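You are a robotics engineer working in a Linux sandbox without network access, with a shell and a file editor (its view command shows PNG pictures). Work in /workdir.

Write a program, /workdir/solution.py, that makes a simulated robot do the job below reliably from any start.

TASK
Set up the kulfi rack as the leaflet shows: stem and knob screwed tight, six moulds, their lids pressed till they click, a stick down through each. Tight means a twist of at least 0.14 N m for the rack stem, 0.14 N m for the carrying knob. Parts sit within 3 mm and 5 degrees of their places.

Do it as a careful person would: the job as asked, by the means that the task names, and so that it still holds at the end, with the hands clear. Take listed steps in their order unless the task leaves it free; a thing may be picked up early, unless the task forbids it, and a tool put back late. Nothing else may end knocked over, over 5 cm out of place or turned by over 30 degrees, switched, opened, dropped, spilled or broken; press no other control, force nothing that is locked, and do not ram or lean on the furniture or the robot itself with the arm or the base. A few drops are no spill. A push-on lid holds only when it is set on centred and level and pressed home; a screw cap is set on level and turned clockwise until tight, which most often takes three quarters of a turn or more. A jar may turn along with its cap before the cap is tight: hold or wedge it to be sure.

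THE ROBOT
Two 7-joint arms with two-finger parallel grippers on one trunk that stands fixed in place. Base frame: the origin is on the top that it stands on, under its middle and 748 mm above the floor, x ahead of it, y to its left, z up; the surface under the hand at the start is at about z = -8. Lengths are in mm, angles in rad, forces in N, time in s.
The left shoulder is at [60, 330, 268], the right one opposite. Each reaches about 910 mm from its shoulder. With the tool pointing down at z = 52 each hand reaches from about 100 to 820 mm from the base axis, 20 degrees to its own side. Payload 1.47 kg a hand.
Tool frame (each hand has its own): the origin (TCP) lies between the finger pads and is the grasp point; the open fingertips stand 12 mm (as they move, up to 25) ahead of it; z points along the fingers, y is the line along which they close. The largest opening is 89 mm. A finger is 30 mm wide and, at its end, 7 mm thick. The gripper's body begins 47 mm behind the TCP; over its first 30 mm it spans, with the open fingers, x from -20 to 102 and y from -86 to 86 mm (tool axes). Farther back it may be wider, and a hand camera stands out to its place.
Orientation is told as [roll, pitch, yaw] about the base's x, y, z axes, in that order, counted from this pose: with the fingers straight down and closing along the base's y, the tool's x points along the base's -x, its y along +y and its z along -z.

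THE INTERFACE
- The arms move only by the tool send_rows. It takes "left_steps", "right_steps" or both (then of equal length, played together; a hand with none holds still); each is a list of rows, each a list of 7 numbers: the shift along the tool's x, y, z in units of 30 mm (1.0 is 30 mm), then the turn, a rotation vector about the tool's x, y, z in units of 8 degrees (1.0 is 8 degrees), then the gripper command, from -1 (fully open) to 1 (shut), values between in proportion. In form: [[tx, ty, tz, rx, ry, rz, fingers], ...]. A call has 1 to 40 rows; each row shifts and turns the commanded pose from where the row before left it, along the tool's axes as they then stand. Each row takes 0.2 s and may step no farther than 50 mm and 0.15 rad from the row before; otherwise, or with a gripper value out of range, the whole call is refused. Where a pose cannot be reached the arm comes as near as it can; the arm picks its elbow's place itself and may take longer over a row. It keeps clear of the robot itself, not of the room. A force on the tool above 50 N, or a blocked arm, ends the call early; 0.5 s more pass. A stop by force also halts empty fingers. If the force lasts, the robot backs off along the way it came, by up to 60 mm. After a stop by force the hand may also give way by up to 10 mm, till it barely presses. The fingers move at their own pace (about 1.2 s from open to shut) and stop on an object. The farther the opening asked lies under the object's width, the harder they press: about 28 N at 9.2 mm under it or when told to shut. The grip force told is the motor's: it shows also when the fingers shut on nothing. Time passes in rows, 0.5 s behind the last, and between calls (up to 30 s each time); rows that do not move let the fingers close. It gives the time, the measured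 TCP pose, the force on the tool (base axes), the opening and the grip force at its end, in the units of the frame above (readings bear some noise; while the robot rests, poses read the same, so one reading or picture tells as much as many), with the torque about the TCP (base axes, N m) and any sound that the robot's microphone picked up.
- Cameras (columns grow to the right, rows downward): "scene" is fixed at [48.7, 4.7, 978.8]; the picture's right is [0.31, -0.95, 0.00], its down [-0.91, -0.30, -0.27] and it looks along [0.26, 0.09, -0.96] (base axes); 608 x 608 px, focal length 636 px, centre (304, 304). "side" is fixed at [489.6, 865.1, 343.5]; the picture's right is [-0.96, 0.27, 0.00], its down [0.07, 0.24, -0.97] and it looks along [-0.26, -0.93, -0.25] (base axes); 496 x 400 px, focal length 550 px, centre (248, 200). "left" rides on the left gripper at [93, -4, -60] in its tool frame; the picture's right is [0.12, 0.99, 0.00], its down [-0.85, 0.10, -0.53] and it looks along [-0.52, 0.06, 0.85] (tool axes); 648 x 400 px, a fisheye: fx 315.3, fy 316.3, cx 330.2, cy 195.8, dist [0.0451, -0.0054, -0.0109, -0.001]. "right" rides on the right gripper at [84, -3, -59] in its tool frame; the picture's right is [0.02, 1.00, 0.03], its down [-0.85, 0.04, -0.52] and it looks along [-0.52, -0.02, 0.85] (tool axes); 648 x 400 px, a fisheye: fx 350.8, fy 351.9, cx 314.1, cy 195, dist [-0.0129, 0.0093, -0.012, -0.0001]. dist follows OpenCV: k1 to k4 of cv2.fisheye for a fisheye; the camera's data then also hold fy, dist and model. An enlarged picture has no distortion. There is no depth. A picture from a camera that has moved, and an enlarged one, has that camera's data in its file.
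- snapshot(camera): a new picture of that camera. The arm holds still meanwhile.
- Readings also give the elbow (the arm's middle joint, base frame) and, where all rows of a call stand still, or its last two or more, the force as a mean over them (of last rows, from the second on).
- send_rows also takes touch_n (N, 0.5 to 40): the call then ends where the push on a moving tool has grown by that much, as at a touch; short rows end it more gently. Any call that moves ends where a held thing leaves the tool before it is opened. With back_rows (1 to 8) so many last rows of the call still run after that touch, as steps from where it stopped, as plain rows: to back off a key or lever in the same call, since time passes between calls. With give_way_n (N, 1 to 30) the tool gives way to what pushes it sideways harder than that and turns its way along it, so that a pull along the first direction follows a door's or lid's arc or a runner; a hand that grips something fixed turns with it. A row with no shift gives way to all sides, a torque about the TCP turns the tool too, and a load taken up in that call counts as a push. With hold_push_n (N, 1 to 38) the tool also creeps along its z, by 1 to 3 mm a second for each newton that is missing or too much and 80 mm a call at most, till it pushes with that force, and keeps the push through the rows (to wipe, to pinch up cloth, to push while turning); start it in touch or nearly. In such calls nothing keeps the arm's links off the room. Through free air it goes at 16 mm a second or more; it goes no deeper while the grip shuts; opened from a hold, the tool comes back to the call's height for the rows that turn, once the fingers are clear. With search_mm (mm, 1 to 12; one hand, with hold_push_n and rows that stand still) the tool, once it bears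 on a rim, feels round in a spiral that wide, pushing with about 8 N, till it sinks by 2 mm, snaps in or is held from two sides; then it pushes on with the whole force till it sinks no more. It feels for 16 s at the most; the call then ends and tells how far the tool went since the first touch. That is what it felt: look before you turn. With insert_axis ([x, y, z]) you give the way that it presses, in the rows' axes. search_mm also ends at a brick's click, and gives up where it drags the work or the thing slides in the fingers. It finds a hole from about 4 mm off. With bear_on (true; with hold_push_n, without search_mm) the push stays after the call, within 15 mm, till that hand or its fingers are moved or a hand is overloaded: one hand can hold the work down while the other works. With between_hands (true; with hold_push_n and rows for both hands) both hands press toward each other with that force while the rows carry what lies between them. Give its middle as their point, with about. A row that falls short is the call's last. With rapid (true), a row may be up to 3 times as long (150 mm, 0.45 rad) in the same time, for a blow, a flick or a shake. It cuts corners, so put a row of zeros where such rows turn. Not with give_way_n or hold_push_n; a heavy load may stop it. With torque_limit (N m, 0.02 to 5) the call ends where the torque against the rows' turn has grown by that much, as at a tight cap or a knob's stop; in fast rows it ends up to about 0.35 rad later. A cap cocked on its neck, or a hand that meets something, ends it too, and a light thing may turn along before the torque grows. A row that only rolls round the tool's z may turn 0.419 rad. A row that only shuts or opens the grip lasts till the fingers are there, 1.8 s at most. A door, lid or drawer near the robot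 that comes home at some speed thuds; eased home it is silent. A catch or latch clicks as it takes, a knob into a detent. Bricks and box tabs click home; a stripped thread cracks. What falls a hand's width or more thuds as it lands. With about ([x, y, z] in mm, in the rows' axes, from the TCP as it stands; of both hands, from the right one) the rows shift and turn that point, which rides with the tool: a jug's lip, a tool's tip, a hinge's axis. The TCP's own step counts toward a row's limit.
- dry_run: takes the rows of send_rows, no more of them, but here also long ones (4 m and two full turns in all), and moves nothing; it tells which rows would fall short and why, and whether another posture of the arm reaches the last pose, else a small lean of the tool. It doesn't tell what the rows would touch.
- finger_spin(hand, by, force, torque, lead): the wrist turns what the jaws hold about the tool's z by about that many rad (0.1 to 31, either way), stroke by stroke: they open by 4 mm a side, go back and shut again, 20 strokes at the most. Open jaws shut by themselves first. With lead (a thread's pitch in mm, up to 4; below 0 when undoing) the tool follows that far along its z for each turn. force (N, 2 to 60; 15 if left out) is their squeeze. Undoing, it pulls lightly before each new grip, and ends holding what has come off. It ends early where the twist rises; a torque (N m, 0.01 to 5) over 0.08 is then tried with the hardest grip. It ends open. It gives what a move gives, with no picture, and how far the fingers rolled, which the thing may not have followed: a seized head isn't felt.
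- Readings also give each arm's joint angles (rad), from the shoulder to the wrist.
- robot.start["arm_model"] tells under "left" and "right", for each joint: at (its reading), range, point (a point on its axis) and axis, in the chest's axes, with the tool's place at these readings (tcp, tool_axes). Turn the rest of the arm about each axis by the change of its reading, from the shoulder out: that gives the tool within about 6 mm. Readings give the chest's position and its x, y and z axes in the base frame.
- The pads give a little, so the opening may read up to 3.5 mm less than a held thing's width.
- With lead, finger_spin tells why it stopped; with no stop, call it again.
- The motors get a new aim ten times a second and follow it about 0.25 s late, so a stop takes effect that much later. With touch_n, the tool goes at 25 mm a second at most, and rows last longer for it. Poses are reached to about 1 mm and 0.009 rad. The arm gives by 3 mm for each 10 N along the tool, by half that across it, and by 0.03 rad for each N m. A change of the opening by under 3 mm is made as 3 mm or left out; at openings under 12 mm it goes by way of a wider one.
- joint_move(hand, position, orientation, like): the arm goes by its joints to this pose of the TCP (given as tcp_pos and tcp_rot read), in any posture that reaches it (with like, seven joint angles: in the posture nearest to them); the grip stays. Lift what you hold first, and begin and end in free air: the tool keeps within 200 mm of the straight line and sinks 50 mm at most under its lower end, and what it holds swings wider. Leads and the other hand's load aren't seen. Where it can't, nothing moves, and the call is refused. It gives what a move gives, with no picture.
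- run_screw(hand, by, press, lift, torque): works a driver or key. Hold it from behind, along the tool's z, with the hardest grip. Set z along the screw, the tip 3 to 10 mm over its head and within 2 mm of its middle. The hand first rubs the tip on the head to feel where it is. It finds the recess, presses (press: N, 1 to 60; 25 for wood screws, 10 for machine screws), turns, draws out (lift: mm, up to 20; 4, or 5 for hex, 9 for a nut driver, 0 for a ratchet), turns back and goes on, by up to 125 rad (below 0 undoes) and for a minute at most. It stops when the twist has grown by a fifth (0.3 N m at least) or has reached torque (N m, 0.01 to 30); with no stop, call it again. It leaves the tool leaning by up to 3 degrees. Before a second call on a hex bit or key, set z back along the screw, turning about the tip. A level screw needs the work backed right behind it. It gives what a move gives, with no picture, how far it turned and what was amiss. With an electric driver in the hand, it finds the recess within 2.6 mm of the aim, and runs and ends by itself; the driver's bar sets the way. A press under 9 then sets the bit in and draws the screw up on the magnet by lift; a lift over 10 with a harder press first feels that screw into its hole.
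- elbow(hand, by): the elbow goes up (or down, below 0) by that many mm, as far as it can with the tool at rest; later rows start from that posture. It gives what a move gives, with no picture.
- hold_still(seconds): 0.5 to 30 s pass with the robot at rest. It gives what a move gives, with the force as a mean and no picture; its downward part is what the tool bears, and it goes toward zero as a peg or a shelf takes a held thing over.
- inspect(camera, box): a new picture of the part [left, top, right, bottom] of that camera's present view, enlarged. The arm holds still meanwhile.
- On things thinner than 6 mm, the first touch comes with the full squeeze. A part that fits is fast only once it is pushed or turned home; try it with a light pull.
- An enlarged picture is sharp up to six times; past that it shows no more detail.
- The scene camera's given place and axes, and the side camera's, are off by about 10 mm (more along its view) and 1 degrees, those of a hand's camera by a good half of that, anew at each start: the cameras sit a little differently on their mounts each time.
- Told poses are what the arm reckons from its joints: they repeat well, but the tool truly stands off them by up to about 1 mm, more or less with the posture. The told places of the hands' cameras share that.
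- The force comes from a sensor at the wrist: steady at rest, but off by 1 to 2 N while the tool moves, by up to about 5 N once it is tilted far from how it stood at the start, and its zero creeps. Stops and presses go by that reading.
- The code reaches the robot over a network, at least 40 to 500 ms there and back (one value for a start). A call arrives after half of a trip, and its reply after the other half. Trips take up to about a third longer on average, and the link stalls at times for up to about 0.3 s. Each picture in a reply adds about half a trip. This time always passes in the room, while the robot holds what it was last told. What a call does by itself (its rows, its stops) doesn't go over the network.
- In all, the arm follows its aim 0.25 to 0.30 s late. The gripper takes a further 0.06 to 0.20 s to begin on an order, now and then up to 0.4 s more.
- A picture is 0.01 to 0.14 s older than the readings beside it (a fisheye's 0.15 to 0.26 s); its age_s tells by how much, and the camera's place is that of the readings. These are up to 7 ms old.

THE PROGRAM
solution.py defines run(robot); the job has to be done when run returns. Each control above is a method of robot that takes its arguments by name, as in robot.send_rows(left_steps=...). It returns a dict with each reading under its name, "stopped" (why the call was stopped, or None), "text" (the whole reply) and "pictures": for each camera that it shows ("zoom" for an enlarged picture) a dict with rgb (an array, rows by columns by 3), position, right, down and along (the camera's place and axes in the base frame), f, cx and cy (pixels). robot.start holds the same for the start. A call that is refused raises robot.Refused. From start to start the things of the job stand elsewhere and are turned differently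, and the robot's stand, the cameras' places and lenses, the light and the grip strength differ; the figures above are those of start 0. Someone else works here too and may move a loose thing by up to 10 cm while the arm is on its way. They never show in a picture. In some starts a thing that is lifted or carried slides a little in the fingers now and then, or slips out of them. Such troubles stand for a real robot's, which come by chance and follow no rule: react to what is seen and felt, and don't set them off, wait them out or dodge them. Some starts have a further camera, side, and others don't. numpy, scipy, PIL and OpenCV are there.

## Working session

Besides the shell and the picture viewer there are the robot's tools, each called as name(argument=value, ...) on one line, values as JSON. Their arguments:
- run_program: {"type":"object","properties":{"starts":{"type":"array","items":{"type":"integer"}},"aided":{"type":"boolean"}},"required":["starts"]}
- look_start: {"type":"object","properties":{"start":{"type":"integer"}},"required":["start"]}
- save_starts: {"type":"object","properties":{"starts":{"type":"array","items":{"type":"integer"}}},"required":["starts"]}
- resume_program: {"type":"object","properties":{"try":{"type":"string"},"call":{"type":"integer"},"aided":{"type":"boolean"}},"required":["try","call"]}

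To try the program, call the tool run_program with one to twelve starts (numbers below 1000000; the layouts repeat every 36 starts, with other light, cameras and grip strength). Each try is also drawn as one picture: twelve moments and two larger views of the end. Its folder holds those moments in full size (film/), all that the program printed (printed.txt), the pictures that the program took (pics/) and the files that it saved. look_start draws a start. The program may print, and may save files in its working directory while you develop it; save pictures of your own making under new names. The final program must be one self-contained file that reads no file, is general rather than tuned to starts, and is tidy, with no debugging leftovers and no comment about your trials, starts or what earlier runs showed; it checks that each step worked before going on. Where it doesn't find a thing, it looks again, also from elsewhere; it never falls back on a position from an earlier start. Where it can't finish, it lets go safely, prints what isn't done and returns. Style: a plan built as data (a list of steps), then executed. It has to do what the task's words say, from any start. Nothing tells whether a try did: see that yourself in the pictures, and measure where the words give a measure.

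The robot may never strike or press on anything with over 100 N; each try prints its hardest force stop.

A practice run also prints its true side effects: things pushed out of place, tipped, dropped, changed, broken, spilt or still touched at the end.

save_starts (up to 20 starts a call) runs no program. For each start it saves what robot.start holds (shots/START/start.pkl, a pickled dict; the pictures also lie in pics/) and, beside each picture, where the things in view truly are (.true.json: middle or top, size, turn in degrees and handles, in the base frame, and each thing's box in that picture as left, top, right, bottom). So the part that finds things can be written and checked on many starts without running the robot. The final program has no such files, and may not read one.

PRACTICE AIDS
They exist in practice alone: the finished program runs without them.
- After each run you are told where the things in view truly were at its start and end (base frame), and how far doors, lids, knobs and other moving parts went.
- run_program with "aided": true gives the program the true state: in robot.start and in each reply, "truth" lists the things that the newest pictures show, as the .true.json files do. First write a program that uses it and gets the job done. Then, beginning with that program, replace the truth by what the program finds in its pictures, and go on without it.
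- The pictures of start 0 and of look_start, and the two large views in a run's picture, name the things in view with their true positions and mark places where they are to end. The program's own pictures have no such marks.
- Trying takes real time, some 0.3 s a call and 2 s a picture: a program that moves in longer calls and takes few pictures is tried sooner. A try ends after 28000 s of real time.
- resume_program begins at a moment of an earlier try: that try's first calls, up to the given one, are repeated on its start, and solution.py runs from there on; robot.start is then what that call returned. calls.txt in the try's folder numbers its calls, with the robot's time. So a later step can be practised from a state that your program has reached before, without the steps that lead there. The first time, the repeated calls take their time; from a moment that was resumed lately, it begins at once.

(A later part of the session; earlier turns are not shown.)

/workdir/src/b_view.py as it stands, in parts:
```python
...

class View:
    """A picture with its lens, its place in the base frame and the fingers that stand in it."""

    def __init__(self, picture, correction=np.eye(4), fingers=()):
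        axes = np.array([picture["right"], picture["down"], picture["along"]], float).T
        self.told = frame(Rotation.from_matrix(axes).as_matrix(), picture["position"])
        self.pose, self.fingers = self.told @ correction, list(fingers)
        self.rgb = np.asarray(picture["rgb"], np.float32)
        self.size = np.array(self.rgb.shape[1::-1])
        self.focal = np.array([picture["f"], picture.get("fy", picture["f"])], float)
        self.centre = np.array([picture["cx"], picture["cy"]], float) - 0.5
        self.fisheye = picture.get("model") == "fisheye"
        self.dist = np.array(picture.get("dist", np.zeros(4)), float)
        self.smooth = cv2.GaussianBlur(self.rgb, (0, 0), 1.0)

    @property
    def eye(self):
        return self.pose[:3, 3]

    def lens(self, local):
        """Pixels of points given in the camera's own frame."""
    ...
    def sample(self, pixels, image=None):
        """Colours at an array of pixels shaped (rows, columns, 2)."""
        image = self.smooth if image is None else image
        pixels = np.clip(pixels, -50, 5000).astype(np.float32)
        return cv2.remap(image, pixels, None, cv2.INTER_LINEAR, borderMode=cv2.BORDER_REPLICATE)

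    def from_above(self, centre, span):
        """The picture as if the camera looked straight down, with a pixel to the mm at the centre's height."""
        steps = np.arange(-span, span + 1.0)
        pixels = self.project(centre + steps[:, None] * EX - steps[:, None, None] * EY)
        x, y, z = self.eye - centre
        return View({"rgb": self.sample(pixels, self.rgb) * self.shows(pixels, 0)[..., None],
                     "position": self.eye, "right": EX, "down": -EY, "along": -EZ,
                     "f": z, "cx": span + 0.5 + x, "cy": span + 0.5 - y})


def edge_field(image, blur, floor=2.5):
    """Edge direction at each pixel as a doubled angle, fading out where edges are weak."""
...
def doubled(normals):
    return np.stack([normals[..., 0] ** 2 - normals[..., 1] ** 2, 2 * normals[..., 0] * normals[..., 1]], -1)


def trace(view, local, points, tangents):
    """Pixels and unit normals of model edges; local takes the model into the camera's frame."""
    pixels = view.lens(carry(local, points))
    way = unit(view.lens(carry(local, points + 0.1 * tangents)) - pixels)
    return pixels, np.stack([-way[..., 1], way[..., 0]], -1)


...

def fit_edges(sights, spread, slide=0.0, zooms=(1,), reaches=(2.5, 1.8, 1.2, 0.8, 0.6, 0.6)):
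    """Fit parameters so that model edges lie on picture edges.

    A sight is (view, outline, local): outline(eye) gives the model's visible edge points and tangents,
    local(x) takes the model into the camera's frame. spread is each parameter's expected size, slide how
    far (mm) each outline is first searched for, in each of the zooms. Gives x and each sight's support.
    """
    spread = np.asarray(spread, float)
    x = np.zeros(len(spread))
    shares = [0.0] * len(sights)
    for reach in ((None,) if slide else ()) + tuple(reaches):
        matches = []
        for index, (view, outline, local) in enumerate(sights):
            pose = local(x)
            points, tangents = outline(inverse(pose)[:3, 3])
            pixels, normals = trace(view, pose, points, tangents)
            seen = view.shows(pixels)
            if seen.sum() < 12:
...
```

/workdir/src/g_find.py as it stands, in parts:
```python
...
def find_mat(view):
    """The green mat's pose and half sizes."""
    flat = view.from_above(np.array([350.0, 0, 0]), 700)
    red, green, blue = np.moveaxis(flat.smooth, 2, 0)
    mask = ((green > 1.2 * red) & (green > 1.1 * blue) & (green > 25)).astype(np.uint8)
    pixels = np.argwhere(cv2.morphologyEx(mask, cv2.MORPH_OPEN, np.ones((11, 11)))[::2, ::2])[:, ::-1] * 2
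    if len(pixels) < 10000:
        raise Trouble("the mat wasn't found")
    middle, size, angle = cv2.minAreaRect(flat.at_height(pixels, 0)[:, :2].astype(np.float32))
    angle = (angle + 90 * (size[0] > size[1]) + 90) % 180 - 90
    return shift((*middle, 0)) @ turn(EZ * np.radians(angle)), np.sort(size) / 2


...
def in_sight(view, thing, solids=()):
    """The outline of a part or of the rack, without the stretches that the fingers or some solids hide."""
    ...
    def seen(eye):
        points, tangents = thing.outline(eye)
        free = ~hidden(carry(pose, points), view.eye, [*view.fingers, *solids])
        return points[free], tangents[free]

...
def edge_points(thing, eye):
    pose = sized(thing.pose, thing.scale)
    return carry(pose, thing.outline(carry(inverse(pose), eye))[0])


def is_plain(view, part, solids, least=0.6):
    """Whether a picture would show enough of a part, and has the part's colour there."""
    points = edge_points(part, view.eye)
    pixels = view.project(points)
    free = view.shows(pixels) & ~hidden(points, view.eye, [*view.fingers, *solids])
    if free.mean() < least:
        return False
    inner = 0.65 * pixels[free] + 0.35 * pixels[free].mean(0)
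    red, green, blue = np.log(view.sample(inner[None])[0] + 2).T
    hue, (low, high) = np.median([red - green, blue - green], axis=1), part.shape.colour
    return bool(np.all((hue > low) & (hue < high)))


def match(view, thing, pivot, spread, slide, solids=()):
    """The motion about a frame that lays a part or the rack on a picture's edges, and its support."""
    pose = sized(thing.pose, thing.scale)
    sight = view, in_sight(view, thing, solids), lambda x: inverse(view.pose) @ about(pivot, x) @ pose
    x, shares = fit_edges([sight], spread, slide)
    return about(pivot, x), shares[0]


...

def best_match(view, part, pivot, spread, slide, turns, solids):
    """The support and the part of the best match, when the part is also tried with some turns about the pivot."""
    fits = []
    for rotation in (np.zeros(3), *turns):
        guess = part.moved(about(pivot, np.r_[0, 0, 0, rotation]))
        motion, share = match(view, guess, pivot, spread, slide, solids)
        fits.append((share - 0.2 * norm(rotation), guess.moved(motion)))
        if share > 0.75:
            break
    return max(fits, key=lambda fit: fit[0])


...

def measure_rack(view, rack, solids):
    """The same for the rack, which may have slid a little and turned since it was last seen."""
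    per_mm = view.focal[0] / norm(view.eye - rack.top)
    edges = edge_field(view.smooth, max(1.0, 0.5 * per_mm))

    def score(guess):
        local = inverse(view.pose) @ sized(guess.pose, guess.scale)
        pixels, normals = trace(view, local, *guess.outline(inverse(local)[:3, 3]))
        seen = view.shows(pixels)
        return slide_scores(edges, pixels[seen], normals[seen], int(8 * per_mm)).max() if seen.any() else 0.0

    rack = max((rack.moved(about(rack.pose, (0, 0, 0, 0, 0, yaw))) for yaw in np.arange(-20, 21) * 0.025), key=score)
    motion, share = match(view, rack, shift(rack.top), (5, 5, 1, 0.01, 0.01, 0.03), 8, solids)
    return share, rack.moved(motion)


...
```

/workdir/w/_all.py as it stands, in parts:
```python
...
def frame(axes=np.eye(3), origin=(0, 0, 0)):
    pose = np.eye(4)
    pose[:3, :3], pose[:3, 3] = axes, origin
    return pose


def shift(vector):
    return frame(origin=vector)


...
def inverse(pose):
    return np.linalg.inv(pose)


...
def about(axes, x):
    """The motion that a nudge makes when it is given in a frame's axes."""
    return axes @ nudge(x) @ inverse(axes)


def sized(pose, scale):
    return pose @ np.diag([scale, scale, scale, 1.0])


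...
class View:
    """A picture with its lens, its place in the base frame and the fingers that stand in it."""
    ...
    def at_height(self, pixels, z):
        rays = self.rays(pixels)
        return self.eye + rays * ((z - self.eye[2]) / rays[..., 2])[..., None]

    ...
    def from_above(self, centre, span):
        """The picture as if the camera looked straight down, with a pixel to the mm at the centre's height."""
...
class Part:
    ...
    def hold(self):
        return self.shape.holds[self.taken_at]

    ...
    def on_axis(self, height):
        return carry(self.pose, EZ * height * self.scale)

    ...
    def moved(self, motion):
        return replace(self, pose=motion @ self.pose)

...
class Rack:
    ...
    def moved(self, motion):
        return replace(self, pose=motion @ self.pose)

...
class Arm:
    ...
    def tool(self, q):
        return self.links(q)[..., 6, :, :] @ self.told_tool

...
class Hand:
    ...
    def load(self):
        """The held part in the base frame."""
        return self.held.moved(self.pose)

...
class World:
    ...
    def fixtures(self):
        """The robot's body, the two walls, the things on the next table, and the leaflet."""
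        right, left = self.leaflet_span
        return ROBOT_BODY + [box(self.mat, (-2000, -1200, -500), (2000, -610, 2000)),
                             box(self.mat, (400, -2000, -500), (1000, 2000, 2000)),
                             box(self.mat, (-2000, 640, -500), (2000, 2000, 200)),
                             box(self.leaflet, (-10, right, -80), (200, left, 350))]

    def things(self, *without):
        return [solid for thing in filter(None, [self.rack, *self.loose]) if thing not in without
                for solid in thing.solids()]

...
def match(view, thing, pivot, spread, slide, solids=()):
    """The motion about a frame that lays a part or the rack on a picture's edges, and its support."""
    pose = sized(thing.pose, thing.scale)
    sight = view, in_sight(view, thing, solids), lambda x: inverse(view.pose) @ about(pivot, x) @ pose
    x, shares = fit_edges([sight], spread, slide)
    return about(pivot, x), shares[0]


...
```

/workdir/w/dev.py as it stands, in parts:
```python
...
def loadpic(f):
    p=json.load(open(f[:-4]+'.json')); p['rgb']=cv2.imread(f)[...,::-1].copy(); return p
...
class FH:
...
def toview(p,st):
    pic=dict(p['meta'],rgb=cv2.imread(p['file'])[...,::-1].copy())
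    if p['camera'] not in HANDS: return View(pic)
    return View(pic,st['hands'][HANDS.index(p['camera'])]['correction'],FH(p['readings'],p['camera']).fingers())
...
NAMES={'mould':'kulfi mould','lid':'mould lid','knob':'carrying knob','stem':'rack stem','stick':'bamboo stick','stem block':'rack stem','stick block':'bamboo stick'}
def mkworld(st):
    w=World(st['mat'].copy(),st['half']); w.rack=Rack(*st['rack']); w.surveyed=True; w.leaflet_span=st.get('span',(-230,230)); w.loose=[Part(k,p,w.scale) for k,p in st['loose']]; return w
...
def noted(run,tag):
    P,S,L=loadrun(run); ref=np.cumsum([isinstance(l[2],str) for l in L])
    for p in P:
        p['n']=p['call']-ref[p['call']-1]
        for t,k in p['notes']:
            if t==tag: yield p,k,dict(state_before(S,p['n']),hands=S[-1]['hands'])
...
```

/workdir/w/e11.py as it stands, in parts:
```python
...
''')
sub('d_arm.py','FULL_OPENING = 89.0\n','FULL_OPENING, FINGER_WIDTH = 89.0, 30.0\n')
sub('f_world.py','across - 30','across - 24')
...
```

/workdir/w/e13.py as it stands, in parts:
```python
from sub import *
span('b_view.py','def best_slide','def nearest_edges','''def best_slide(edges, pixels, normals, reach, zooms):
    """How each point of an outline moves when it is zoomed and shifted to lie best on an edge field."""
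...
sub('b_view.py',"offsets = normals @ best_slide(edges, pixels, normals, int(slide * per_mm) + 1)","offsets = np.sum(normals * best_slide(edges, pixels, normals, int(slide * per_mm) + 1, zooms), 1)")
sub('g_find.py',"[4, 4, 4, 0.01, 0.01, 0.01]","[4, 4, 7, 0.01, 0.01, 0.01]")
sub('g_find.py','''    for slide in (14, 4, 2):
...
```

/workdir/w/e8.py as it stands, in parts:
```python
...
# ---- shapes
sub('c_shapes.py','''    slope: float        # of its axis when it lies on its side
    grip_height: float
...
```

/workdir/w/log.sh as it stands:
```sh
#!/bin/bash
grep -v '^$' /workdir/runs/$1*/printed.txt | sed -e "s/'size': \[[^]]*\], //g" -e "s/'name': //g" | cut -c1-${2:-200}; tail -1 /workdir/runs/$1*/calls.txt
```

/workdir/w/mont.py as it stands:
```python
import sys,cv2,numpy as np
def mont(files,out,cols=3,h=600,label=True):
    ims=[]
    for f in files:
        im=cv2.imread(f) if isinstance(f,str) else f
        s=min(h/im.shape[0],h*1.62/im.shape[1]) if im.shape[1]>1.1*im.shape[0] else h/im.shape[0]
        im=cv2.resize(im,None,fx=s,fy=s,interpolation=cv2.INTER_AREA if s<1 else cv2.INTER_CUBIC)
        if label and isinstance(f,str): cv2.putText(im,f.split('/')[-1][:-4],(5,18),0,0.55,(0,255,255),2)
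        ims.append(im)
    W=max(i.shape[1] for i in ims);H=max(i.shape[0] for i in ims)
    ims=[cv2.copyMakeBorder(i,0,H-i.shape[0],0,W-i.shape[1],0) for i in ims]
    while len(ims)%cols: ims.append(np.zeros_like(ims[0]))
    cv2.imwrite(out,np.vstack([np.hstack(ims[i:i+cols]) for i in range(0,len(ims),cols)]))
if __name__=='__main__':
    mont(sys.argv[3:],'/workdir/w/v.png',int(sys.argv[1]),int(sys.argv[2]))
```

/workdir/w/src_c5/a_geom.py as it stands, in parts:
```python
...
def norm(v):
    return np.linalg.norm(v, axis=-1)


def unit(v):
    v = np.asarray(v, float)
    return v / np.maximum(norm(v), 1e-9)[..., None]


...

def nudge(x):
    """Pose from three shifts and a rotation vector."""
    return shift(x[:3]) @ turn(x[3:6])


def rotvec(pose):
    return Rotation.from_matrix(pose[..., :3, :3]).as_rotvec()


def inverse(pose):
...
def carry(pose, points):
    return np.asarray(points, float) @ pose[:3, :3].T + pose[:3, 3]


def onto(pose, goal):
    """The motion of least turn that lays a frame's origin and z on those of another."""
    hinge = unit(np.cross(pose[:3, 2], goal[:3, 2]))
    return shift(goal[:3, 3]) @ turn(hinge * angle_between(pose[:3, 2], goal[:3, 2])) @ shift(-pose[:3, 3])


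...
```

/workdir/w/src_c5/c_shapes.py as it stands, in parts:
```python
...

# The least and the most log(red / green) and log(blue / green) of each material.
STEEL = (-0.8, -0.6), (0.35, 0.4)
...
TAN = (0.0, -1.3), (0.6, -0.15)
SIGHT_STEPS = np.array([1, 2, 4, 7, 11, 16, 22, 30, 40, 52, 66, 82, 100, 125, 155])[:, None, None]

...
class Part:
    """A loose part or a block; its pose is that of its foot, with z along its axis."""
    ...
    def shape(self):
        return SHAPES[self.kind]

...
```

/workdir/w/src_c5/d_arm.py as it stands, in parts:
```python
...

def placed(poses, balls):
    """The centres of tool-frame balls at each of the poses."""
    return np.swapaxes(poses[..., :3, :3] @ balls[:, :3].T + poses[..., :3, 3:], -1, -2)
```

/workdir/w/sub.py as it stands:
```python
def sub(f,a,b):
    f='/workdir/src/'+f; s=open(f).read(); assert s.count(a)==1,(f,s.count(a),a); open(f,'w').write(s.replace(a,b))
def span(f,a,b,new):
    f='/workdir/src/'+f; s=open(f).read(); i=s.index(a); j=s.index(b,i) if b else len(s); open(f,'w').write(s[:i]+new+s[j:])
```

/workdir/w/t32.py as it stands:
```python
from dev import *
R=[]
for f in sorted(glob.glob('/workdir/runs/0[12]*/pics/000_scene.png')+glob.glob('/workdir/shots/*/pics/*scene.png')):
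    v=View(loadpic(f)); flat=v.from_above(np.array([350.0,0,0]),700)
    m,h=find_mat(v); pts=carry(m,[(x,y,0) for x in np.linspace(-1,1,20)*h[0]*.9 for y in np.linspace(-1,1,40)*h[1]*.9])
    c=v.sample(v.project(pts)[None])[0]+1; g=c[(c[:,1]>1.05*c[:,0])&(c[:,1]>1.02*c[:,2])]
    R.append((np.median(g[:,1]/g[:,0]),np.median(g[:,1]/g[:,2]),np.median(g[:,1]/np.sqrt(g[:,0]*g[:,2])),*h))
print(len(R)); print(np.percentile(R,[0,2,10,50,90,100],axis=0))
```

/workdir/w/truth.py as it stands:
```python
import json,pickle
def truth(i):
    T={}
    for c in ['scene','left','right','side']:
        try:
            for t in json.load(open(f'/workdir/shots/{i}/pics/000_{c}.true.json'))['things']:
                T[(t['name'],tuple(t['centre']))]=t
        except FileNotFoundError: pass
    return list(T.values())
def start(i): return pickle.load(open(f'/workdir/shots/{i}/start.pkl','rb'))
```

```bash
cd /workdir/w && cat > t33.py <<'E'
import glob,pickle,numpy as np,re
from scipy.spatial.transform import Rotation
np.set_printoptions(precision=1,suppress=True,linewidth=200)
rests={}
for d in sorted(glob.glob('/workdir/runs/0[12][90]_*')):
    L,S=pickle.load(open(d+'/log.pkl','rb')) if glob.glob(d+'/log.pkl') and '010' not in d else ([],0); last=None; row=[]
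    for name,k,o in L:
        if isinstance(o,str): continue
        if k.get('touch_n')==20:
            h='left' if 'left_steps' in k else 'right'
            row.append('%.1f/%.0f%s%s'%(last[h+'_tcp_pos'][2]-o[h+'_tcp_pos'][2],o[h+'_ft_force'][2],('r'+re.search(r'row (\d+)',o['stopped'])[1]) if o['stopped'] else '-','*' if 'snap' in o['text'] else ' NO'))
        if 'left_tcp_pos' in o: last=o
    if row: print(d[-11:],*row)
    kind=None
    for l in open(d+'/printed.txt'):
        m=re.match(r'   examine (\w+)',l)
        if m: kind=m[1]
        m=re.match(r'   rests at (\S+)',l)
        if m: rests.setdefault(kind,[]).append(float(m[1]))
for k,v in rests.items(): print(k,np.sort(v) if len(v)<40 else np.percentile(v,[0,5,25,50,75,90,95,100]))
E
python t33.py; ./log.sh 020_start68 150 | sed -n '/screw the stem tight\]/,/set the knob on\]/p';  ./log.sh 020_start68 150 | sed -n '/click lid 4 home\]/,/set lid 5 on\]/p' | grep -A1 rack
```

```text
/019_start0 1.9/-0r10* 1.5/2r10* 1.9/2r11* 0.5/2r11 NO 0.4/0r11 NO 0.3/2r10 NO
/019_start1 0.1/2r12 NO 1.4/1r11* 1.7/2r12* 0.7/20- NO 1.9/1r11*
019_start11 1.5/2r11* 2.7/-0r12 NO 0.1/2r11 NO 2.2/19- NO
/019_start2 0.9/17- NO 0.9/17- NO 1.8/19-* 1.4/18-* 2.2/18-* 0.9/18- NO
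/019_start3 1.3/0r11* 1.7/18-* 0.2/1r9 NO 2.3/1r11* 1.5/2r12* 0.5/3r10 NO
019_start32 0.1/2r11 NO 1.8/19-* 1.5/2r12* 1.4/1r11* 1.2/0r11* 1.2/1r11*
020_start47 1.8/19-* 1.4/2r12* 1.3/2r12* 1.1/-0r11* 0.7/2r11 NO 1.4/2r11*
020_start48 0.6/18- NO
020_start50 2.1/18- NO 1.2/1r12* 1.6/2r11* 1.4/1r11* 0.5/2r11 NO 1.5/2r11*
020_start62 0.1/2r11 NO 0.5/18- NO 0.4/1r11 NO 1.8/1r12* 1.9/19-* 1.5/2r11*
020_start66 0.4/2r12 NO 0.4/1r11 NO 2.0/19-* 0.0/2r11 NO -0.2/2r11 NO 0.2/2r12 NO
020_start68 1.2/-0r11* 0.1/2r11 NO 1.5/2r11* 0.2/2r10 NO 1.0/-1r11* 1.0/2r11*
020_start87 1.4/1r11* 0.1/3r12 NO 3.1/17- NO 2.1/20-* 1.1/1r12* 0.6/0r12 NO
020_start90 0.9/15- NO
stem [ 1.9  2.3  2.4  2.4  2.5  2.5  2.6  2.6  2.6  2.7  2.7  2.8  2.9  3.2  3.2  3.2  3.3  3.3  3.5  3.6  3.8 11. ]
knob [ 5.   5.1  5.2  5.5  5.5  5.5  5.6  5.7  5.8  5.9  5.9  6.1  6.2  6.2  6.5  6.5  6.8  7.   7.6  9.3  9.5  9.9  9.9 10.4 10.4]
mould [-1.5 -1.1 -0.8 -0.7 -0.6 -0.3  1.1  2. ]
lid [0.5 0.8 1.1 1.3 1.5 1.6 1.7 1.9]
stick [-2.9 -1.1 -0.3  0.3  1.1  6.5 47.6 82.7]
== [screw the stem tight] call 145 sim 250 real 451 cpu 54
  pick right [ 475.6 -258.    34.5] lean 0.00 open 48
   examine knob [ 474.7 -257.8   15.2] tilt 0.2 moved [-0.9  0.2  0.3] share 0.81 True
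   rack [228.1  12.9  -0.2] [ 0.  -0.1 27.4] share 0.75
   held foot [-0.3  0.1 -0.1] turn 0.0 share 0.70
   host [ 0.  -0.1 -0. ] share 0.65
   rests at 9.9 [-0.4 -0.5 -0.3]
   rests at 9.5 [ 0.  -1.  -0.6]
set the knob on: the knob stuck 9 mm over its place
   rack [228.3  12.7  -0.1] [ 0.  -0.1 27.4] share 0.74
   held foot [ 0.3 -0.1  0.2] turn 0.0 share 0.70
   host [-0.2  0.1 -0.1] share 0.68
   rests at 6.5 [0.9 0.3 0.3]
   examine knob [228.6  12.8 164.2] tilt 0.1 moved [0.6 0.2 6.9] share 0.86 True
== [set the knob on] call 177 sim 298 real 532 cpu 62
   rack [269.9   9.7  -0.5] [ 0.2  0.  30.7] share 0.50
set lid 5 on: the rack has been moved
   rack [270.    9.7  -0.3] [ 0.2  0.1 30.7] share 0.50
   held foot [-0.8  0.   0.7] turn 0.8 share 0.72
```

```bash
cd /workdir/w && cat > e14.py <<'E'
from sub import *
# colours
span('c_shapes.py','# The least and the most log','SIGHT_STEPS','''# The least and the most of each material's tint (green to purple) and warmth (blue to red), as log ratios.
STEEL = (-0.2, -0.5), (0.15, 0.7)
PINK = (0.13, -0.2), (2.0, 1.5)
WOOD = (-0.45, 0.25), (0.3, 2.0)
''')
s=open('/workdir/src/c_shapes.py').read().replace('BROWN','WOOD').replace('TAN','WOOD'); open('/workdir/src/c_shapes.py','w').write(s)
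sub('g_find.py','np.median([red - green, blue - green], axis=1)','np.median([(red + blue) / 2 - green, red - blue], axis=1)')
sub('g_find.py','(green > 1.2 * red) & (green > 1.1 * blue) & (green > 25)','(green > 1.07 * red) & (green ** 2 > 1.3 * red * blue) & (green > 25)')
# batch poses
span('a_geom.py','def nudge','def rotvec','''def nudge(x):
    """Pose(s) from three shifts and a rotation vector."""
    x = np.array(x, float)
    poses = np.tile(np.eye(4), (*x.shape[:-1], 1, 1))
    poses[..., :3, :3], poses[..., :3, 3] = Rotation.from_rotvec(x[..., 3:6]).as_matrix(), x[..., :3]
    return poses


''')
sub('a_geom.py','''def onto(''','''def placed(poses, points):
    """Points, or the centres of balls, as they stand with each of some poses."""
    return np.swapaxes(poses[..., :3, :3] @ points[:, :3].T + poses[..., :3, 3:], -1, -2)


def onto(''')
span('d_arm.py','\n\ndef placed',None,'')
sub('b_view.py','''    pixels = view.lens(carry(local, points))
    way = unit(view.lens(carry(local, points + 0.1 * tangents)) - pixels)''','''    pixels = view.lens(placed(local, points))
    way = unit(view.lens(placed(local, points + 0.1 * tangents)) - pixels)''')
E
python t32.py | tail -6 > a.txt; python e14.py; python t32.py | tail -6 | paste a.txt -; tail -5 ../src/d_arm.py; cat > t34.py <<'E'
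from dev import *
# collect single-view samples
D=[]
for d in sorted(glob.glob('/workdir/runs/0[12][90]_*')):
    run=d.split('/')[-1]
    if run.startswith('010'): continue
    for tag in ('examine','held'):
        for p,k,st in noted(run,tag):
            kind=k['part'][0]; w=mkworld(st); part=Part(kind,k['part'][1],w.scale)
            T=[t for t in p['truth'] or [] if t['name']==NAMES[kind]]
            t=min(T,key=lambda t:norm(t['centre']-part.middle),default=None)
            D.append(dict(run=run,tag=tag,p={a:p[a] for a in('file','meta','camera','n')}|dict(readings={a:b for a,b in p['readings'].items() if a.startswith(('left','right'))}),k=k,st=st,t=t if t and norm(t['centre']-part.middle)<15 else None))
pickle.dump(D,open('single.pkl','wb'))
from collections import Counter
print(Counter((d['tag'],d['k']['part'][0],d['t'] is not None) for d in D))
E
python t34.py
```

```text
[[  1.2    1.21   1.24 163.47 364.42]	[[  1.2    1.21   1.24 164.47 365.88]
 [  1.2    1.24   1.26 164.23 364.76]	 [  1.2    1.24   1.26 165.29 365.88]
 [  1.26   1.28   1.29 165.97 369.87]	 [  1.26   1.28   1.29 167.32 371.17]
 [  1.37   1.38   1.38 172.47 381.48]	 [  1.37   1.38   1.38 173.92 381.34]
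 [  1.47   1.53   1.45 177.25 396.53]	 [  1.47   1.53   1.45 180.22 397.86]
 [  1.59   1.68   1.64 180.27 401.56]]	 [  1.59   1.68   1.64 186.71 403.  ]]

def gap_to_balls(centres, radii, others, other_radii):
    squares = ((centres ** 2).sum(-1)[..., None] + (others ** 2).sum(-1)[..., None, :]
               - 2 * centres @ np.swapaxes(others, -1, -2))
    return (np.sqrt(np.maximum(squares, 0)) - radii[:, None] - other_radii).min((-1, -2))
Counter({('examine', 'mould', True): 361, ('examine', 'lid', False): 270, ('held', 'mould', True): 109, ('examine', 'stick', True): 96, ('examine', 'stick block', False): 86, ('examine', 'knob', True): 83, ('examine', 'mould', False): 78, ('examine', 'stem', True): 61, ('held', 'lid', False): 59, ('examine', 'lid', True): 50, ('held', 'stick', True): 45, ('examine', 'stem block', False): 23, ('examine', 'stick', False): 22, ('held', 'stem', True): 21, ('held', 'knob', True): 21, ('held', 'lid', True): 12, ('examine', 'stem', False): 5})
```

```bash
cd /workdir/w && cat > t32.py <<'E'
from dev import *
R=[];ims=[]
def fm(view,rule):
    flat = view.from_above(np.array([350.0, 0, 0]), 700)
    red, green, blue = np.moveaxis(flat.smooth+2, 2, 0)
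    mask = cv2.morphologyEx(rule(red,green,blue).astype(np.uint8), cv2.MORPH_OPEN, np.ones((11, 11)))
    pixels = np.argwhere(mask[::2, ::2])[:, ::-1] * 2
    middle, size, angle = cv2.minAreaRect(flat.at_height(pixels, 0)[:, :2].astype(np.float32))
    return np.r_[middle,np.sort(size)/2],mask,flat
def adaptive(r,g,b):
    green=np.log(g)-0.7*np.log(r)-0.3*np.log(b)
    return green>0.6*np.median(green[green>0.12])
for f in sorted(glob.glob('/workdir/runs/0[12]*/pics/000_scene.png')+glob.glob('/workdir/shots/*/pics/*scene.png')):
    v=View(loadpic(f))
    a,_,_=fm(v,lambda r,g,b:(g>1.2*r)&(g>1.1*b)&(g>25)); b,m,flat=fm(v,lambda r,g,b:(g>1.07*r)&(g*g>1.3*r*b)&(g>25)); c,m2,_=fm(v,adaptive)
    R.append(np.r_[b-a,c-a])
print(np.percentile(R,[0,2,10,50,90,98,100],axis=0))
E
python t32.py
```

```text
[[-1.88 -0.61  0.65  0.07 -1.05 -0.59 -0.66 -0.82]
 [-1.88 -0.46  0.65  0.07 -0.59 -0.49 -0.54 -0.67]
 [-0.59 -0.35  0.82  0.83 -0.39 -0.37 -0.22 -0.17]
 [ 0.13 -0.03  1.43  1.3  -0.01 -0.05  0.31  0.25]
 [ 0.75  0.26  3.16  1.87  0.34  0.18  1.23  1.09]
 [ 5.66  0.46  6.83  2.82  0.79  0.27  2.79  2.63]
 [ 8.88  2.23  9.2   2.82  1.    0.86  2.79  2.63]]
```

```bash
cd /workdir/w && cat > e15.py <<'E'
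from sub import *
span('g_find.py','    red, green, blue = np.moveaxis(flat.smooth, 2, 0)','    pixels = np.argwhere(cv2.morph','''    greenness = np.log(flat.smooth + 2) @ (-0.7, 1, -0.3)
    mask = (greenness > 0.6 * np.median(np.append(greenness[greenness > 0.12], 0.3))).astype(np.uint8)
''')
span('g_find.py','def best_match','def measure_rack','''def refine(views, part, pivot, spread, solids, grains=(1.0, 0.6, 0.4, 0.4), count=700):
    """A random search, in ever finer steps, for the nudge about a pivot that lays a part best on some pictures.

    Shadows and highlights shift from picture to picture, but a part's outline stays. Gives a score and the part.
    """
    pose, dice, best = sized(part.pose, part.scale), np.random.default_rng(0), np.zeros((1, 6))
    outlines = [in_sight(view, part, solids)(carry(inverse(pose), view.eye)) for view in views]
    total = sum(len(edge_points(part, view.eye)) + len(points) for view, (points, _) in zip(views, outlines)) / 2
    for k, grain in enumerate(grains):
        x = np.vstack([best, np.resize(best, (count, 6)) + 0.45 ** k * dice.normal(size=(count, 6))])
        motions, scores = about(pivot, x * spread), -0.002 * norm(x) ** 2
        for view, (points, tangents) in zip(views, outlines):
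            if len(points):
                pixels, normals = trace(view, inverse(view.pose) @ motions @ pose, points, tangents)
                edges = view.edges(grain * view.focal[0] / norm(view.eye - part.middle))
                scores += np.sum(view.sample(pixels, edges) * doubled(normals), (1, 2)) / total
        best = x[np.argsort(-scores)[:12]]
    return scores.max(), part.moved(motions[scores.argmax()])


def measure(view, part, solids):
    """The support for a resting part in an enlarged picture, and the part as it shows there."""
    if isinstance(part.shape, Block):
        pivot, spread = part.top, (3, 3, 2, 0.002, 0.002, 0.02)
    elif part.tilt > 0.5:
        pivot, spread = part.middle, (2, 2, 1, 0.02, 0.02, 0.05)
    elif part.kind == "stick":
        pivot, spread = part.on_axis(10), (1, 1, 0.3, 0.04, 0.04, 0.01)
    else:
        lean = 0.15 if part.shape.height < 50 else 0.03
        pivot, spread = part.top, (2.5, 2.5, 3, lean, lean, 0.01)
    return measure_about(view, part, shift(pivot), spread, solids)


def measure_about(view, part, pivot, spread, solids):
    _, part = refine([view], part, pivot, spread, solids, count=1500)
    motion, share = match(view, part, pivot, spread, 0, solids, FINE)
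    return share, part.moved(motion)


def measure_held(view, part, tool):
    """The same for a part between the fingers, where it can only slide and turn in the plane of the pads."""
    pivot = frame(tool[:3, :3], part.on_axis(part.hold.height))
    return measure_about(view, part, pivot, (2, 0.7, 3, 0.01, 0.06 if part.kind == "stick" else 0.2, 0.01), ())


''')
sub('g_find.py','def match(view, thing, pivot, spread, slide, solids=()):','def match(view, thing, pivot, spread, slide, solids=(), reaches=COARSE):')
sub('g_find.py','x, shares = fit_edges([sight], spread, slide)','x, shares = fit_edges([sight], spread, slide, reaches=reaches)')
sub('b_view.py','reaches=(2.5, 1.8, 1.2, 0.8, 0.6, 0.6)','reaches=COARSE')
sub('b_view.py','''class View:''','''# How far from an outline (mm) edges are looked for in each round of a fit.
COARSE, FINE = (2.5, 1.8, 1.2, 0.8, 0.6, 0.6), (1.0, 0.8, 0.6, 0.6)


class View:''')
sub('b_view.py','''        self.smooth = cv2.GaussianBlur(self.rgb, (0, 0), 1.0)
''','''        self.smooth = cv2.GaussianBlur(self.rgb, (0, 0), 1.0)
        self.fields = {}
''')
sub('b_view.py','''    def from_above(''','''    def edges(self, blur):
        """The edge field at some blur, less its mean round each pixel, so that grain and stripes count for nothing."""
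        blur = max(0.7, round(2 * blur) / 2)
        if blur not in self.fields:
            edges = edge_field(self.smooth, blur, 1.5)
            self.fields[blur] = np.pad((edges - cv2.GaussianBlur(edges, (0, 0), 5 * blur))[1:-1, 1:-1], ((1,), (1,), (0,)))
        return self.fields[blur]

    def from_above(''')
E
python e15.py; cat > t35.py <<'E'
from dev import *
import time
D=pickle.load(open('single.pkl','rb')); kinds=sys.argv[1].split(','); step=int(sys.argv[2])
for tag in ('examine','held'):
  for kind in kinds:
    R=[];t0=time.time()
    for i,d in list(enumerate(D))[::step]:
        if d['tag']!=tag or d['k']['part'][0]!=kind: continue
        w=mkworld(d['st']); part=Part(kind,d['k']['part'][1],w.scale); v=toview(d['p'],d['st'])
        w.loose=[q for q in w.loose if q.kind!=kind or norm(q.middle-part.middle)>25]
        near_rack=norm((part.middle-w.rack.top)[:2])<20 and kind in('stem','knob')
        if tag=='examine': sh,seen=measure(v,part,w.things(w.rack if near_rack else None)+w.fixtures())
        else: sh,seen=measure_held(v,part,FH(d['p']['readings'],d['p']['camera']).pose)
        old=Part(kind,d['k']['seen'],w.scale); t=d['t']
        e=lambda q:norm((q.middle-t['centre'])[:2]) if t else -1
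        R.append((i,d['k']['share'],sh,e(old),e(seen),max(norm(old.top-seen.top),norm(old.pose[:3,3]-seen.pose[:3,3])),*(abs(np.degrees(q.tilt)-t['tilt']) if t else -1 for q in(old,seen))))
    if not R: continue
    R=np.array(R); T=R[R[:,3]>=0]; print(tag,kind,len(R),'%.2f s'%((time.time()-t0)/len(R)))
    if len(T): print(np.percentile(T[:,1:],[0,10,50,90,100],axis=0))
    print(' differ:',*[tuple(np.round(r,2).tolist()) for r in R if (r[5]>2.5 or abs(r[1]-r[2])>0.15) and max(r[1:3])>0.35][:14],sep='\n   ')
E
export OMP_NUM_THREADS=1; (python t35.py stick,stem,knob 1 > a.txt & python t35.py 'lid,mould,stick block' 3 > b.txt; wait); cat a.txt b.txt
```

```text
examine stick 118 0.46 s
[[ 0.05  0.26  0.11  0.03  0.1   0.01  0.01]
 [ 0.53  0.59  0.32  0.24  0.19  0.12  0.14]
 [ 0.67  0.68  0.79  0.86  0.61  0.42  0.39]
 [ 0.7   0.71  2.04  1.99  2.07  0.92  0.92]
 [ 0.72  0.83  7.85  5.63 19.46  6.48  4.37]]
 differ:
   (34.0, 0.26, 0.39, -1.0, -1.0, 7.15, -1.0, -1.0)
   (35.0, 0.5, 0.42, -1.0, -1.0, 2.77, -1.0, -1.0)
   (36.0, 0.54, 0.58, -1.0, -1.0, 3.32, -1.0, -1.0)
   (40.0, 0.47, 0.26, -1.0, -1.0, 1.62, -1.0, -1.0)
   (41.0, 0.36, 0.42, -1.0, -1.0, 3.8, -1.0, -1.0)
   (760.0, 0.05, 0.37, 7.85, 5.63, 5.69, 1.9, 4.37)
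   (763.0, 0.39, 0.71, 0.51, 0.96, 2.59, 0.02, 0.22)
   (764.0, 0.58, 0.38, 0.7, 0.84, 0.33, 0.33, 0.23)
   (774.0, 0.63, 0.42, 0.51, 0.41, 0.18, 0.42, 0.46)
   (1044.0, 0.52, 0.6, 1.6, 2.62, 2.66, 1.16, 2.19)
   (1046.0, 0.48, 0.65, 5.3, 2.24, 15.11, 0.23, 1.89)
   (1047.0, 0.42, 0.67, 4.28, 3.37, 14.57, 6.48, 0.94)
   (1048.0, 0.4, 0.71, 6.88, 2.4, 19.46, 5.0, 0.9)
   (1049.0, 0.32, 0.67, 4.09, 1.93, 7.95, 0.01, 0.36)
examine stem 66 0.52 s
[[0.67 0.69 0.11 0.1  0.   0.03 0.03]
 [0.71 0.71 0.2  0.26 0.01 0.11 0.11]
 [0.77 0.76 0.63 0.63 0.05 0.19 0.19]
 [0.84 0.84 1.14 1.14 0.17 0.28 0.29]
 [0.89 0.9  1.41 1.4  0.63 0.47 0.42]]
 differ:
examine knob 83 0.57 s
[[0.75 0.77 0.06 0.07 0.   0.01 0.01]
 [0.8  0.8  0.3  0.3  0.01 0.04 0.04]
 [0.88 0.88 0.66 0.68 0.02 0.1  0.12]
 [0.95 0.95 1.18 1.19 0.15 0.33 0.38]
 [0.97 0.97 1.92 1.99 0.87 0.68 0.81]]
 differ:
held stick 45 0.39 s
[[0.35 0.27 0.02 0.06 0.01 0.01 0.02]
 [0.64 0.57 0.34 0.33 0.27 0.13 0.09]
 [0.75 0.75 0.72 0.95 1.29 0.34 0.48]
 [0.83 0.82 1.56 1.97 2.77 0.75 0.86]
 [0.87 0.87 6.42 4.7  4.76 6.79 6.5 ]]
 differ:
   (347.0, 0.84, 0.84, 0.44, 1.24, 2.74, 0.1, 0.85)
   (348.0, 0.7, 0.64, 0.72, 1.99, 2.85, 0.13, 0.51)
   (492.0, 0.65, 0.64, 0.88, 1.03, 2.79, 0.1, 0.67)
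   (789.0, 0.46, 0.27, 1.12, 1.03, 1.42, 0.51, 0.4)
   (926.0, 0.77, 0.75, 0.58, 2.34, 4.58, 0.14, 1.2)
   (1074.0, 0.55, 0.77, 1.55, 1.93, 3.52, 1.44, 0.02)
   (1075.0, 0.35, 0.49, 6.42, 3.59, 4.76, 4.3, 3.92)
   (1177.0, 0.79, 0.78, 0.02, 1.51, 2.76, 0.19, 0.74)
   (1261.0, 0.85, 0.66, 0.79, 0.35, 1.5, 0.31, 0.87)
held stem 21 0.43 s
[[0.65 0.66 0.13 0.11 0.02 0.03 0.02]
 [0.67 0.7  0.19 0.19 0.03 0.08 0.08]
 [0.73 0.74 0.43 0.42 0.06 0.33 0.32]
 [0.76 0.78 0.87 0.86 0.1  0.59 0.59]
 [0.82 0.8  0.98 0.99 0.17 0.65 0.65]]
 differ:
held knob 21 0.40 s
[[0.57 0.63 0.05 0.05 0.02 0.05 0.05]
 [0.66 0.68 0.21 0.2  0.03 0.09 0.11]
 [0.7  0.71 0.54 0.6  0.08 0.23 0.25]
 [0.78 0.77 1.07 1.14 0.14 0.44 0.39]
 [0.82 0.83 1.28 1.26 0.19 0.58 0.59]]
 differ:
examine lid 106 0.53 s
[[0.34 0.34 0.21 0.21 0.   0.02 0.05]
 [0.7  0.76 0.41 0.4  0.01 0.03 0.08]
 [0.81 0.81 0.62 0.58 0.03 0.1  0.13]
 [0.88 0.84 1.24 1.19 1.04 0.29 0.55]
 [0.92 0.9  1.47 1.34 1.55 0.47 4.07]]
 differ:
   (690.0, 0.51, 0.8, -1.0, -1.0, 5.88, -1.0, -1.0)
   (996.0, 0.66, 0.79, -1.0, -1.0, 2.89, -1.0, -1.0)
   (1266.0, 0.74, 0.73, -1.0, -1.0, 3.52, -1.0, -1.0)
examine mould 145 0.46 s
[[0.75 0.46 0.08 0.06 0.   0.03 0.02]
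 [0.85 0.86 0.38 0.37 0.01 0.13 0.09]
 [0.94 0.94 0.93 0.89 0.07 0.46 0.43]
 [0.98 0.98 1.62 1.7  0.87 0.62 0.64]
 [0.98 0.98 2.6  2.6  4.18 0.84 1.91]]
 differ:
   (12.0, 0.37, 0.19, -1.0, -1.0, 6.26, -1.0, -1.0)
   (366.0, 0.92, 0.75, 1.02, 1.9, 1.76, 0.47, 1.67)
   (378.0, 0.35, 0.19, -1.0, -1.0, 2.25, -1.0, -1.0)
   (507.0, 0.75, 0.46, 2.09, 1.5, 4.18, 0.66, 0.3)
   (519.0, 0.43, 0.32, -1.0, -1.0, 2.59, -1.0, -1.0)
   (810.0, 0.98, 0.98, 0.59, 1.17, 2.81, 0.04, 1.91)
examine stick block 32 0.32 s
 differ:
   (24.0, 0.35, 0.85, -1.0, -1.0, 0.35, -1.0, -1.0)
   (234.0, 0.37, 0.47, -1.0, -1.0, 4.34, -1.0, -1.0)
   (618.0, 0.7, 0.86, -1.0, -1.0, 0.57, -1.0, -1.0)
   (1056.0, 0.83, 0.45, -1.0, -1.0, 0.78, -1.0, -1.0)
   (1149.0, 0.52, 0.94, -1.0, -1.0, 0.22, -1.0, -1.0)
held lid 25 0.48 s
[[0.66 0.66 0.17 0.18 0.02 0.15 0.17]
 [0.67 0.67 0.25 0.26 0.02 0.16 0.17]
 [0.71 0.72 0.56 0.58 0.02 0.19 0.19]
 [0.72 0.72 0.72 0.74 0.05 0.38 0.36]
 [0.72 0.72 0.77 0.78 0.06 0.43 0.4 ]]
 differ:
held mould 36 0.45 s
[[0.78 0.79 0.45 0.47 0.   0.02 0.08]
 [0.82 0.83 0.81 0.82 0.02 0.15 0.15]
 [0.85 0.85 1.54 1.54 0.03 0.52 0.5 ]
 [0.9  0.9  2.2  2.21 0.05 0.74 0.74]
 [0.93 0.93 2.46 2.46 0.07 0.87 0.87]]
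 differ:
```

```bash
cd /workdir/w && cat > e16.py <<'E'
from sub import *
sub('b_view.py','''# How far from an outline (mm) edges are looked for in each round of a fit.
COARSE, FINE = (2.5, 1.8, 1.2, 0.8, 0.6, 0.6), (1.0, 0.8, 0.6, 0.6)


''','')
sub('b_view.py','reaches=COARSE','start=0.0, reaches=(2.5, 1.8, 1.2, 0.8, 0.6, 0.6)')
sub('b_view.py','    x = np.zeros(len(spread))\n','    x = np.zeros(len(spread)) + start\n')
sub('g_find.py','slide, solids=(), reaches=COARSE):','slide, solids, start=0.0):')
sub('g_find.py','spread, slide, reaches=reaches)','spread, slide, start=start)')
sub('g_find.py',"Gives a score and the part.\n    \"\"\"\n    pose, dice","Gives a score and the nudge.\n    \"\"\"\n    pose, dice")
sub('g_find.py','return scores.max(), part.moved(motions[scores.argmax()])','return scores.max(), best[0] * spread')
span('g_find.py','def measure_about','def measure_held','''def measure_about(view, part, pivot, spread, solids):
    motion, share = match(view, part, pivot, spread, 2 * spread[0], solids)
    if share < 0.75:
        _, x = refine([view], part, pivot, spread, solids, count=1500)
        motion, share = max((motion, share + 0.02), match(view, part, pivot, spread, 0, solids, x), key=lambda fit: fit[1])
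    return share, part.moved(motion)


''')
sub('g_find.py','(2.5, 2.5, 3, lean, lean, 0.01)','(3, 3, 4, lean, lean, 0.01)')
E
python e16.py; export OMP_NUM_THREADS=1; (python t35.py stick 1 > a.txt & python t35.py 'lid,mould,stick block' 3 > b.txt; wait); cat a.txt b.txt | head -70
```

```text
examine stick 118 0.54 s
[[ 0.05  0.35  0.11  0.1   0.    0.01  0.04]
 [ 0.53  0.61  0.32  0.37  0.06  0.12  0.16]
 [ 0.67  0.69  0.79  0.83  0.19  0.42  0.45]
 [ 0.7   0.85  2.04  2.    1.53  0.92  0.94]
 [ 0.72  0.9   7.85  5.64 19.49  6.48  4.44]]
 differ:
   (35.0, 0.5, 0.31, -1.0, -1.0, 0.17, -1.0, -1.0)
   (36.0, 0.54, 0.31, -1.0, -1.0, 0.41, -1.0, -1.0)
   (37.0, 0.47, 0.22, -1.0, -1.0, 2.59, -1.0, -1.0)
   (40.0, 0.47, 0.26, -1.0, -1.0, 0.24, -1.0, -1.0)
   (74.0, 0.7, 0.9, 2.09, 2.03, 0.35, 0.3, 0.36)
   (323.0, 0.71, 0.86, 0.81, 0.91, 0.27, 0.34, 0.42)
   (763.0, 0.39, 0.71, 0.51, 0.8, 2.4, 0.02, 0.2)
   (764.0, 0.58, 0.4, 0.7, 0.79, 0.12, 0.33, 0.3)
   (900.0, 0.71, 0.9, 0.77, 0.9, 0.33, 0.33, 0.46)
   (902.0, 0.66, 0.9, 1.15, 1.29, 0.67, 0.68, 0.49)
   (904.0, 0.67, 0.86, 0.65, 0.57, 0.16, 0.45, 0.38)
   (908.0, 0.65, 0.83, 0.59, 0.54, 0.31, 0.42, 0.31)
   (910.0, 0.63, 0.9, 0.31, 0.51, 0.38, 0.31, 0.43)
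   (1044.0, 0.52, 0.63, 1.6, 2.54, 2.53, 1.16, 2.16)
held stick 45 0.29 s
[[0.35 0.35 0.02 0.07 0.   0.01 0.01]
 [0.64 0.67 0.34 0.32 0.   0.13 0.11]
 [0.75 0.76 0.72 0.74 0.11 0.34 0.35]
 [0.83 0.83 1.56 1.71 0.84 0.75 0.72]
 [0.87 0.87 6.42 5.19 4.61 6.79 6.71]]
 differ:
   (1074.0, 0.55, 0.79, 1.55, 1.77, 3.54, 1.44, 0.04)
   (1075.0, 0.35, 0.49, 6.42, 4.21, 4.61, 4.3, 3.58)
examine lid 106 0.28 s
[[0.34 0.37 0.21 0.21 0.   0.02 0.04]
 [0.7  0.76 0.41 0.41 0.   0.03 0.07]
 [0.81 0.81 0.62 0.6  0.03 0.1  0.12]
 [0.88 0.87 1.24 1.25 0.88 0.29 1.98]
 [0.92 0.9  1.47 1.34 1.31 0.47 3.8 ]]
 differ:
   (282.0, 0.37, 0.81, -1.0, -1.0, 8.49, -1.0, -1.0)
   (690.0, 0.51, 0.8, -1.0, -1.0, 5.22, -1.0, -1.0)
   (1266.0, 0.74, 0.78, -1.0, -1.0, 2.6, -1.0, -1.0)
examine mould 145 0.22 s
[[0.75 0.29 0.08 0.08 0.   0.03 0.03]
 [0.85 0.86 0.38 0.35 0.   0.13 0.06]
 [0.94 0.94 0.93 0.88 0.01 0.46 0.38]
 [0.98 0.98 1.62 1.56 0.79 0.62 0.62]
 [0.98 0.98 2.6  2.6  4.52 0.84 0.83]]
 differ:
   (12.0, 0.37, 0.2, -1.0, -1.0, 3.96, -1.0, -1.0)
   (507.0, 0.75, 0.29, 2.09, 1.0, 4.52, 0.66, 0.65)
examine stick block 32 0.31 s
 differ:
   (24.0, 0.35, 0.86, -1.0, -1.0, 0.33, -1.0, -1.0)
   (618.0, 0.7, 0.86, -1.0, -1.0, 0.49, -1.0, -1.0)
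held lid 25 0.51 s
[[0.66 0.68 0.17 0.17 0.   0.15 0.15]
 [0.67 0.69 0.25 0.25 0.   0.16 0.16]
 [0.71 0.73 0.56 0.56 0.   0.19 0.19]
 [0.72 0.74 0.72 0.73 0.   0.38 0.38]
 [0.72 0.74 0.77 0.77 0.   0.43 0.43]]
 differ:
held mould 36 0.13 s
[[0.78 0.78 0.45 0.45 0.   0.02 0.02]
 [0.82 0.82 0.81 0.81 0.   0.15 0.15]
 [0.85 0.85 1.54 1.54 0.   0.52 0.52]
 [0.9  0.9  2.2  2.2  0.   0.74 0.74]
 [0.93 0.93 2.46 2.46 0.01 0.87 0.87]]
 differ:
```

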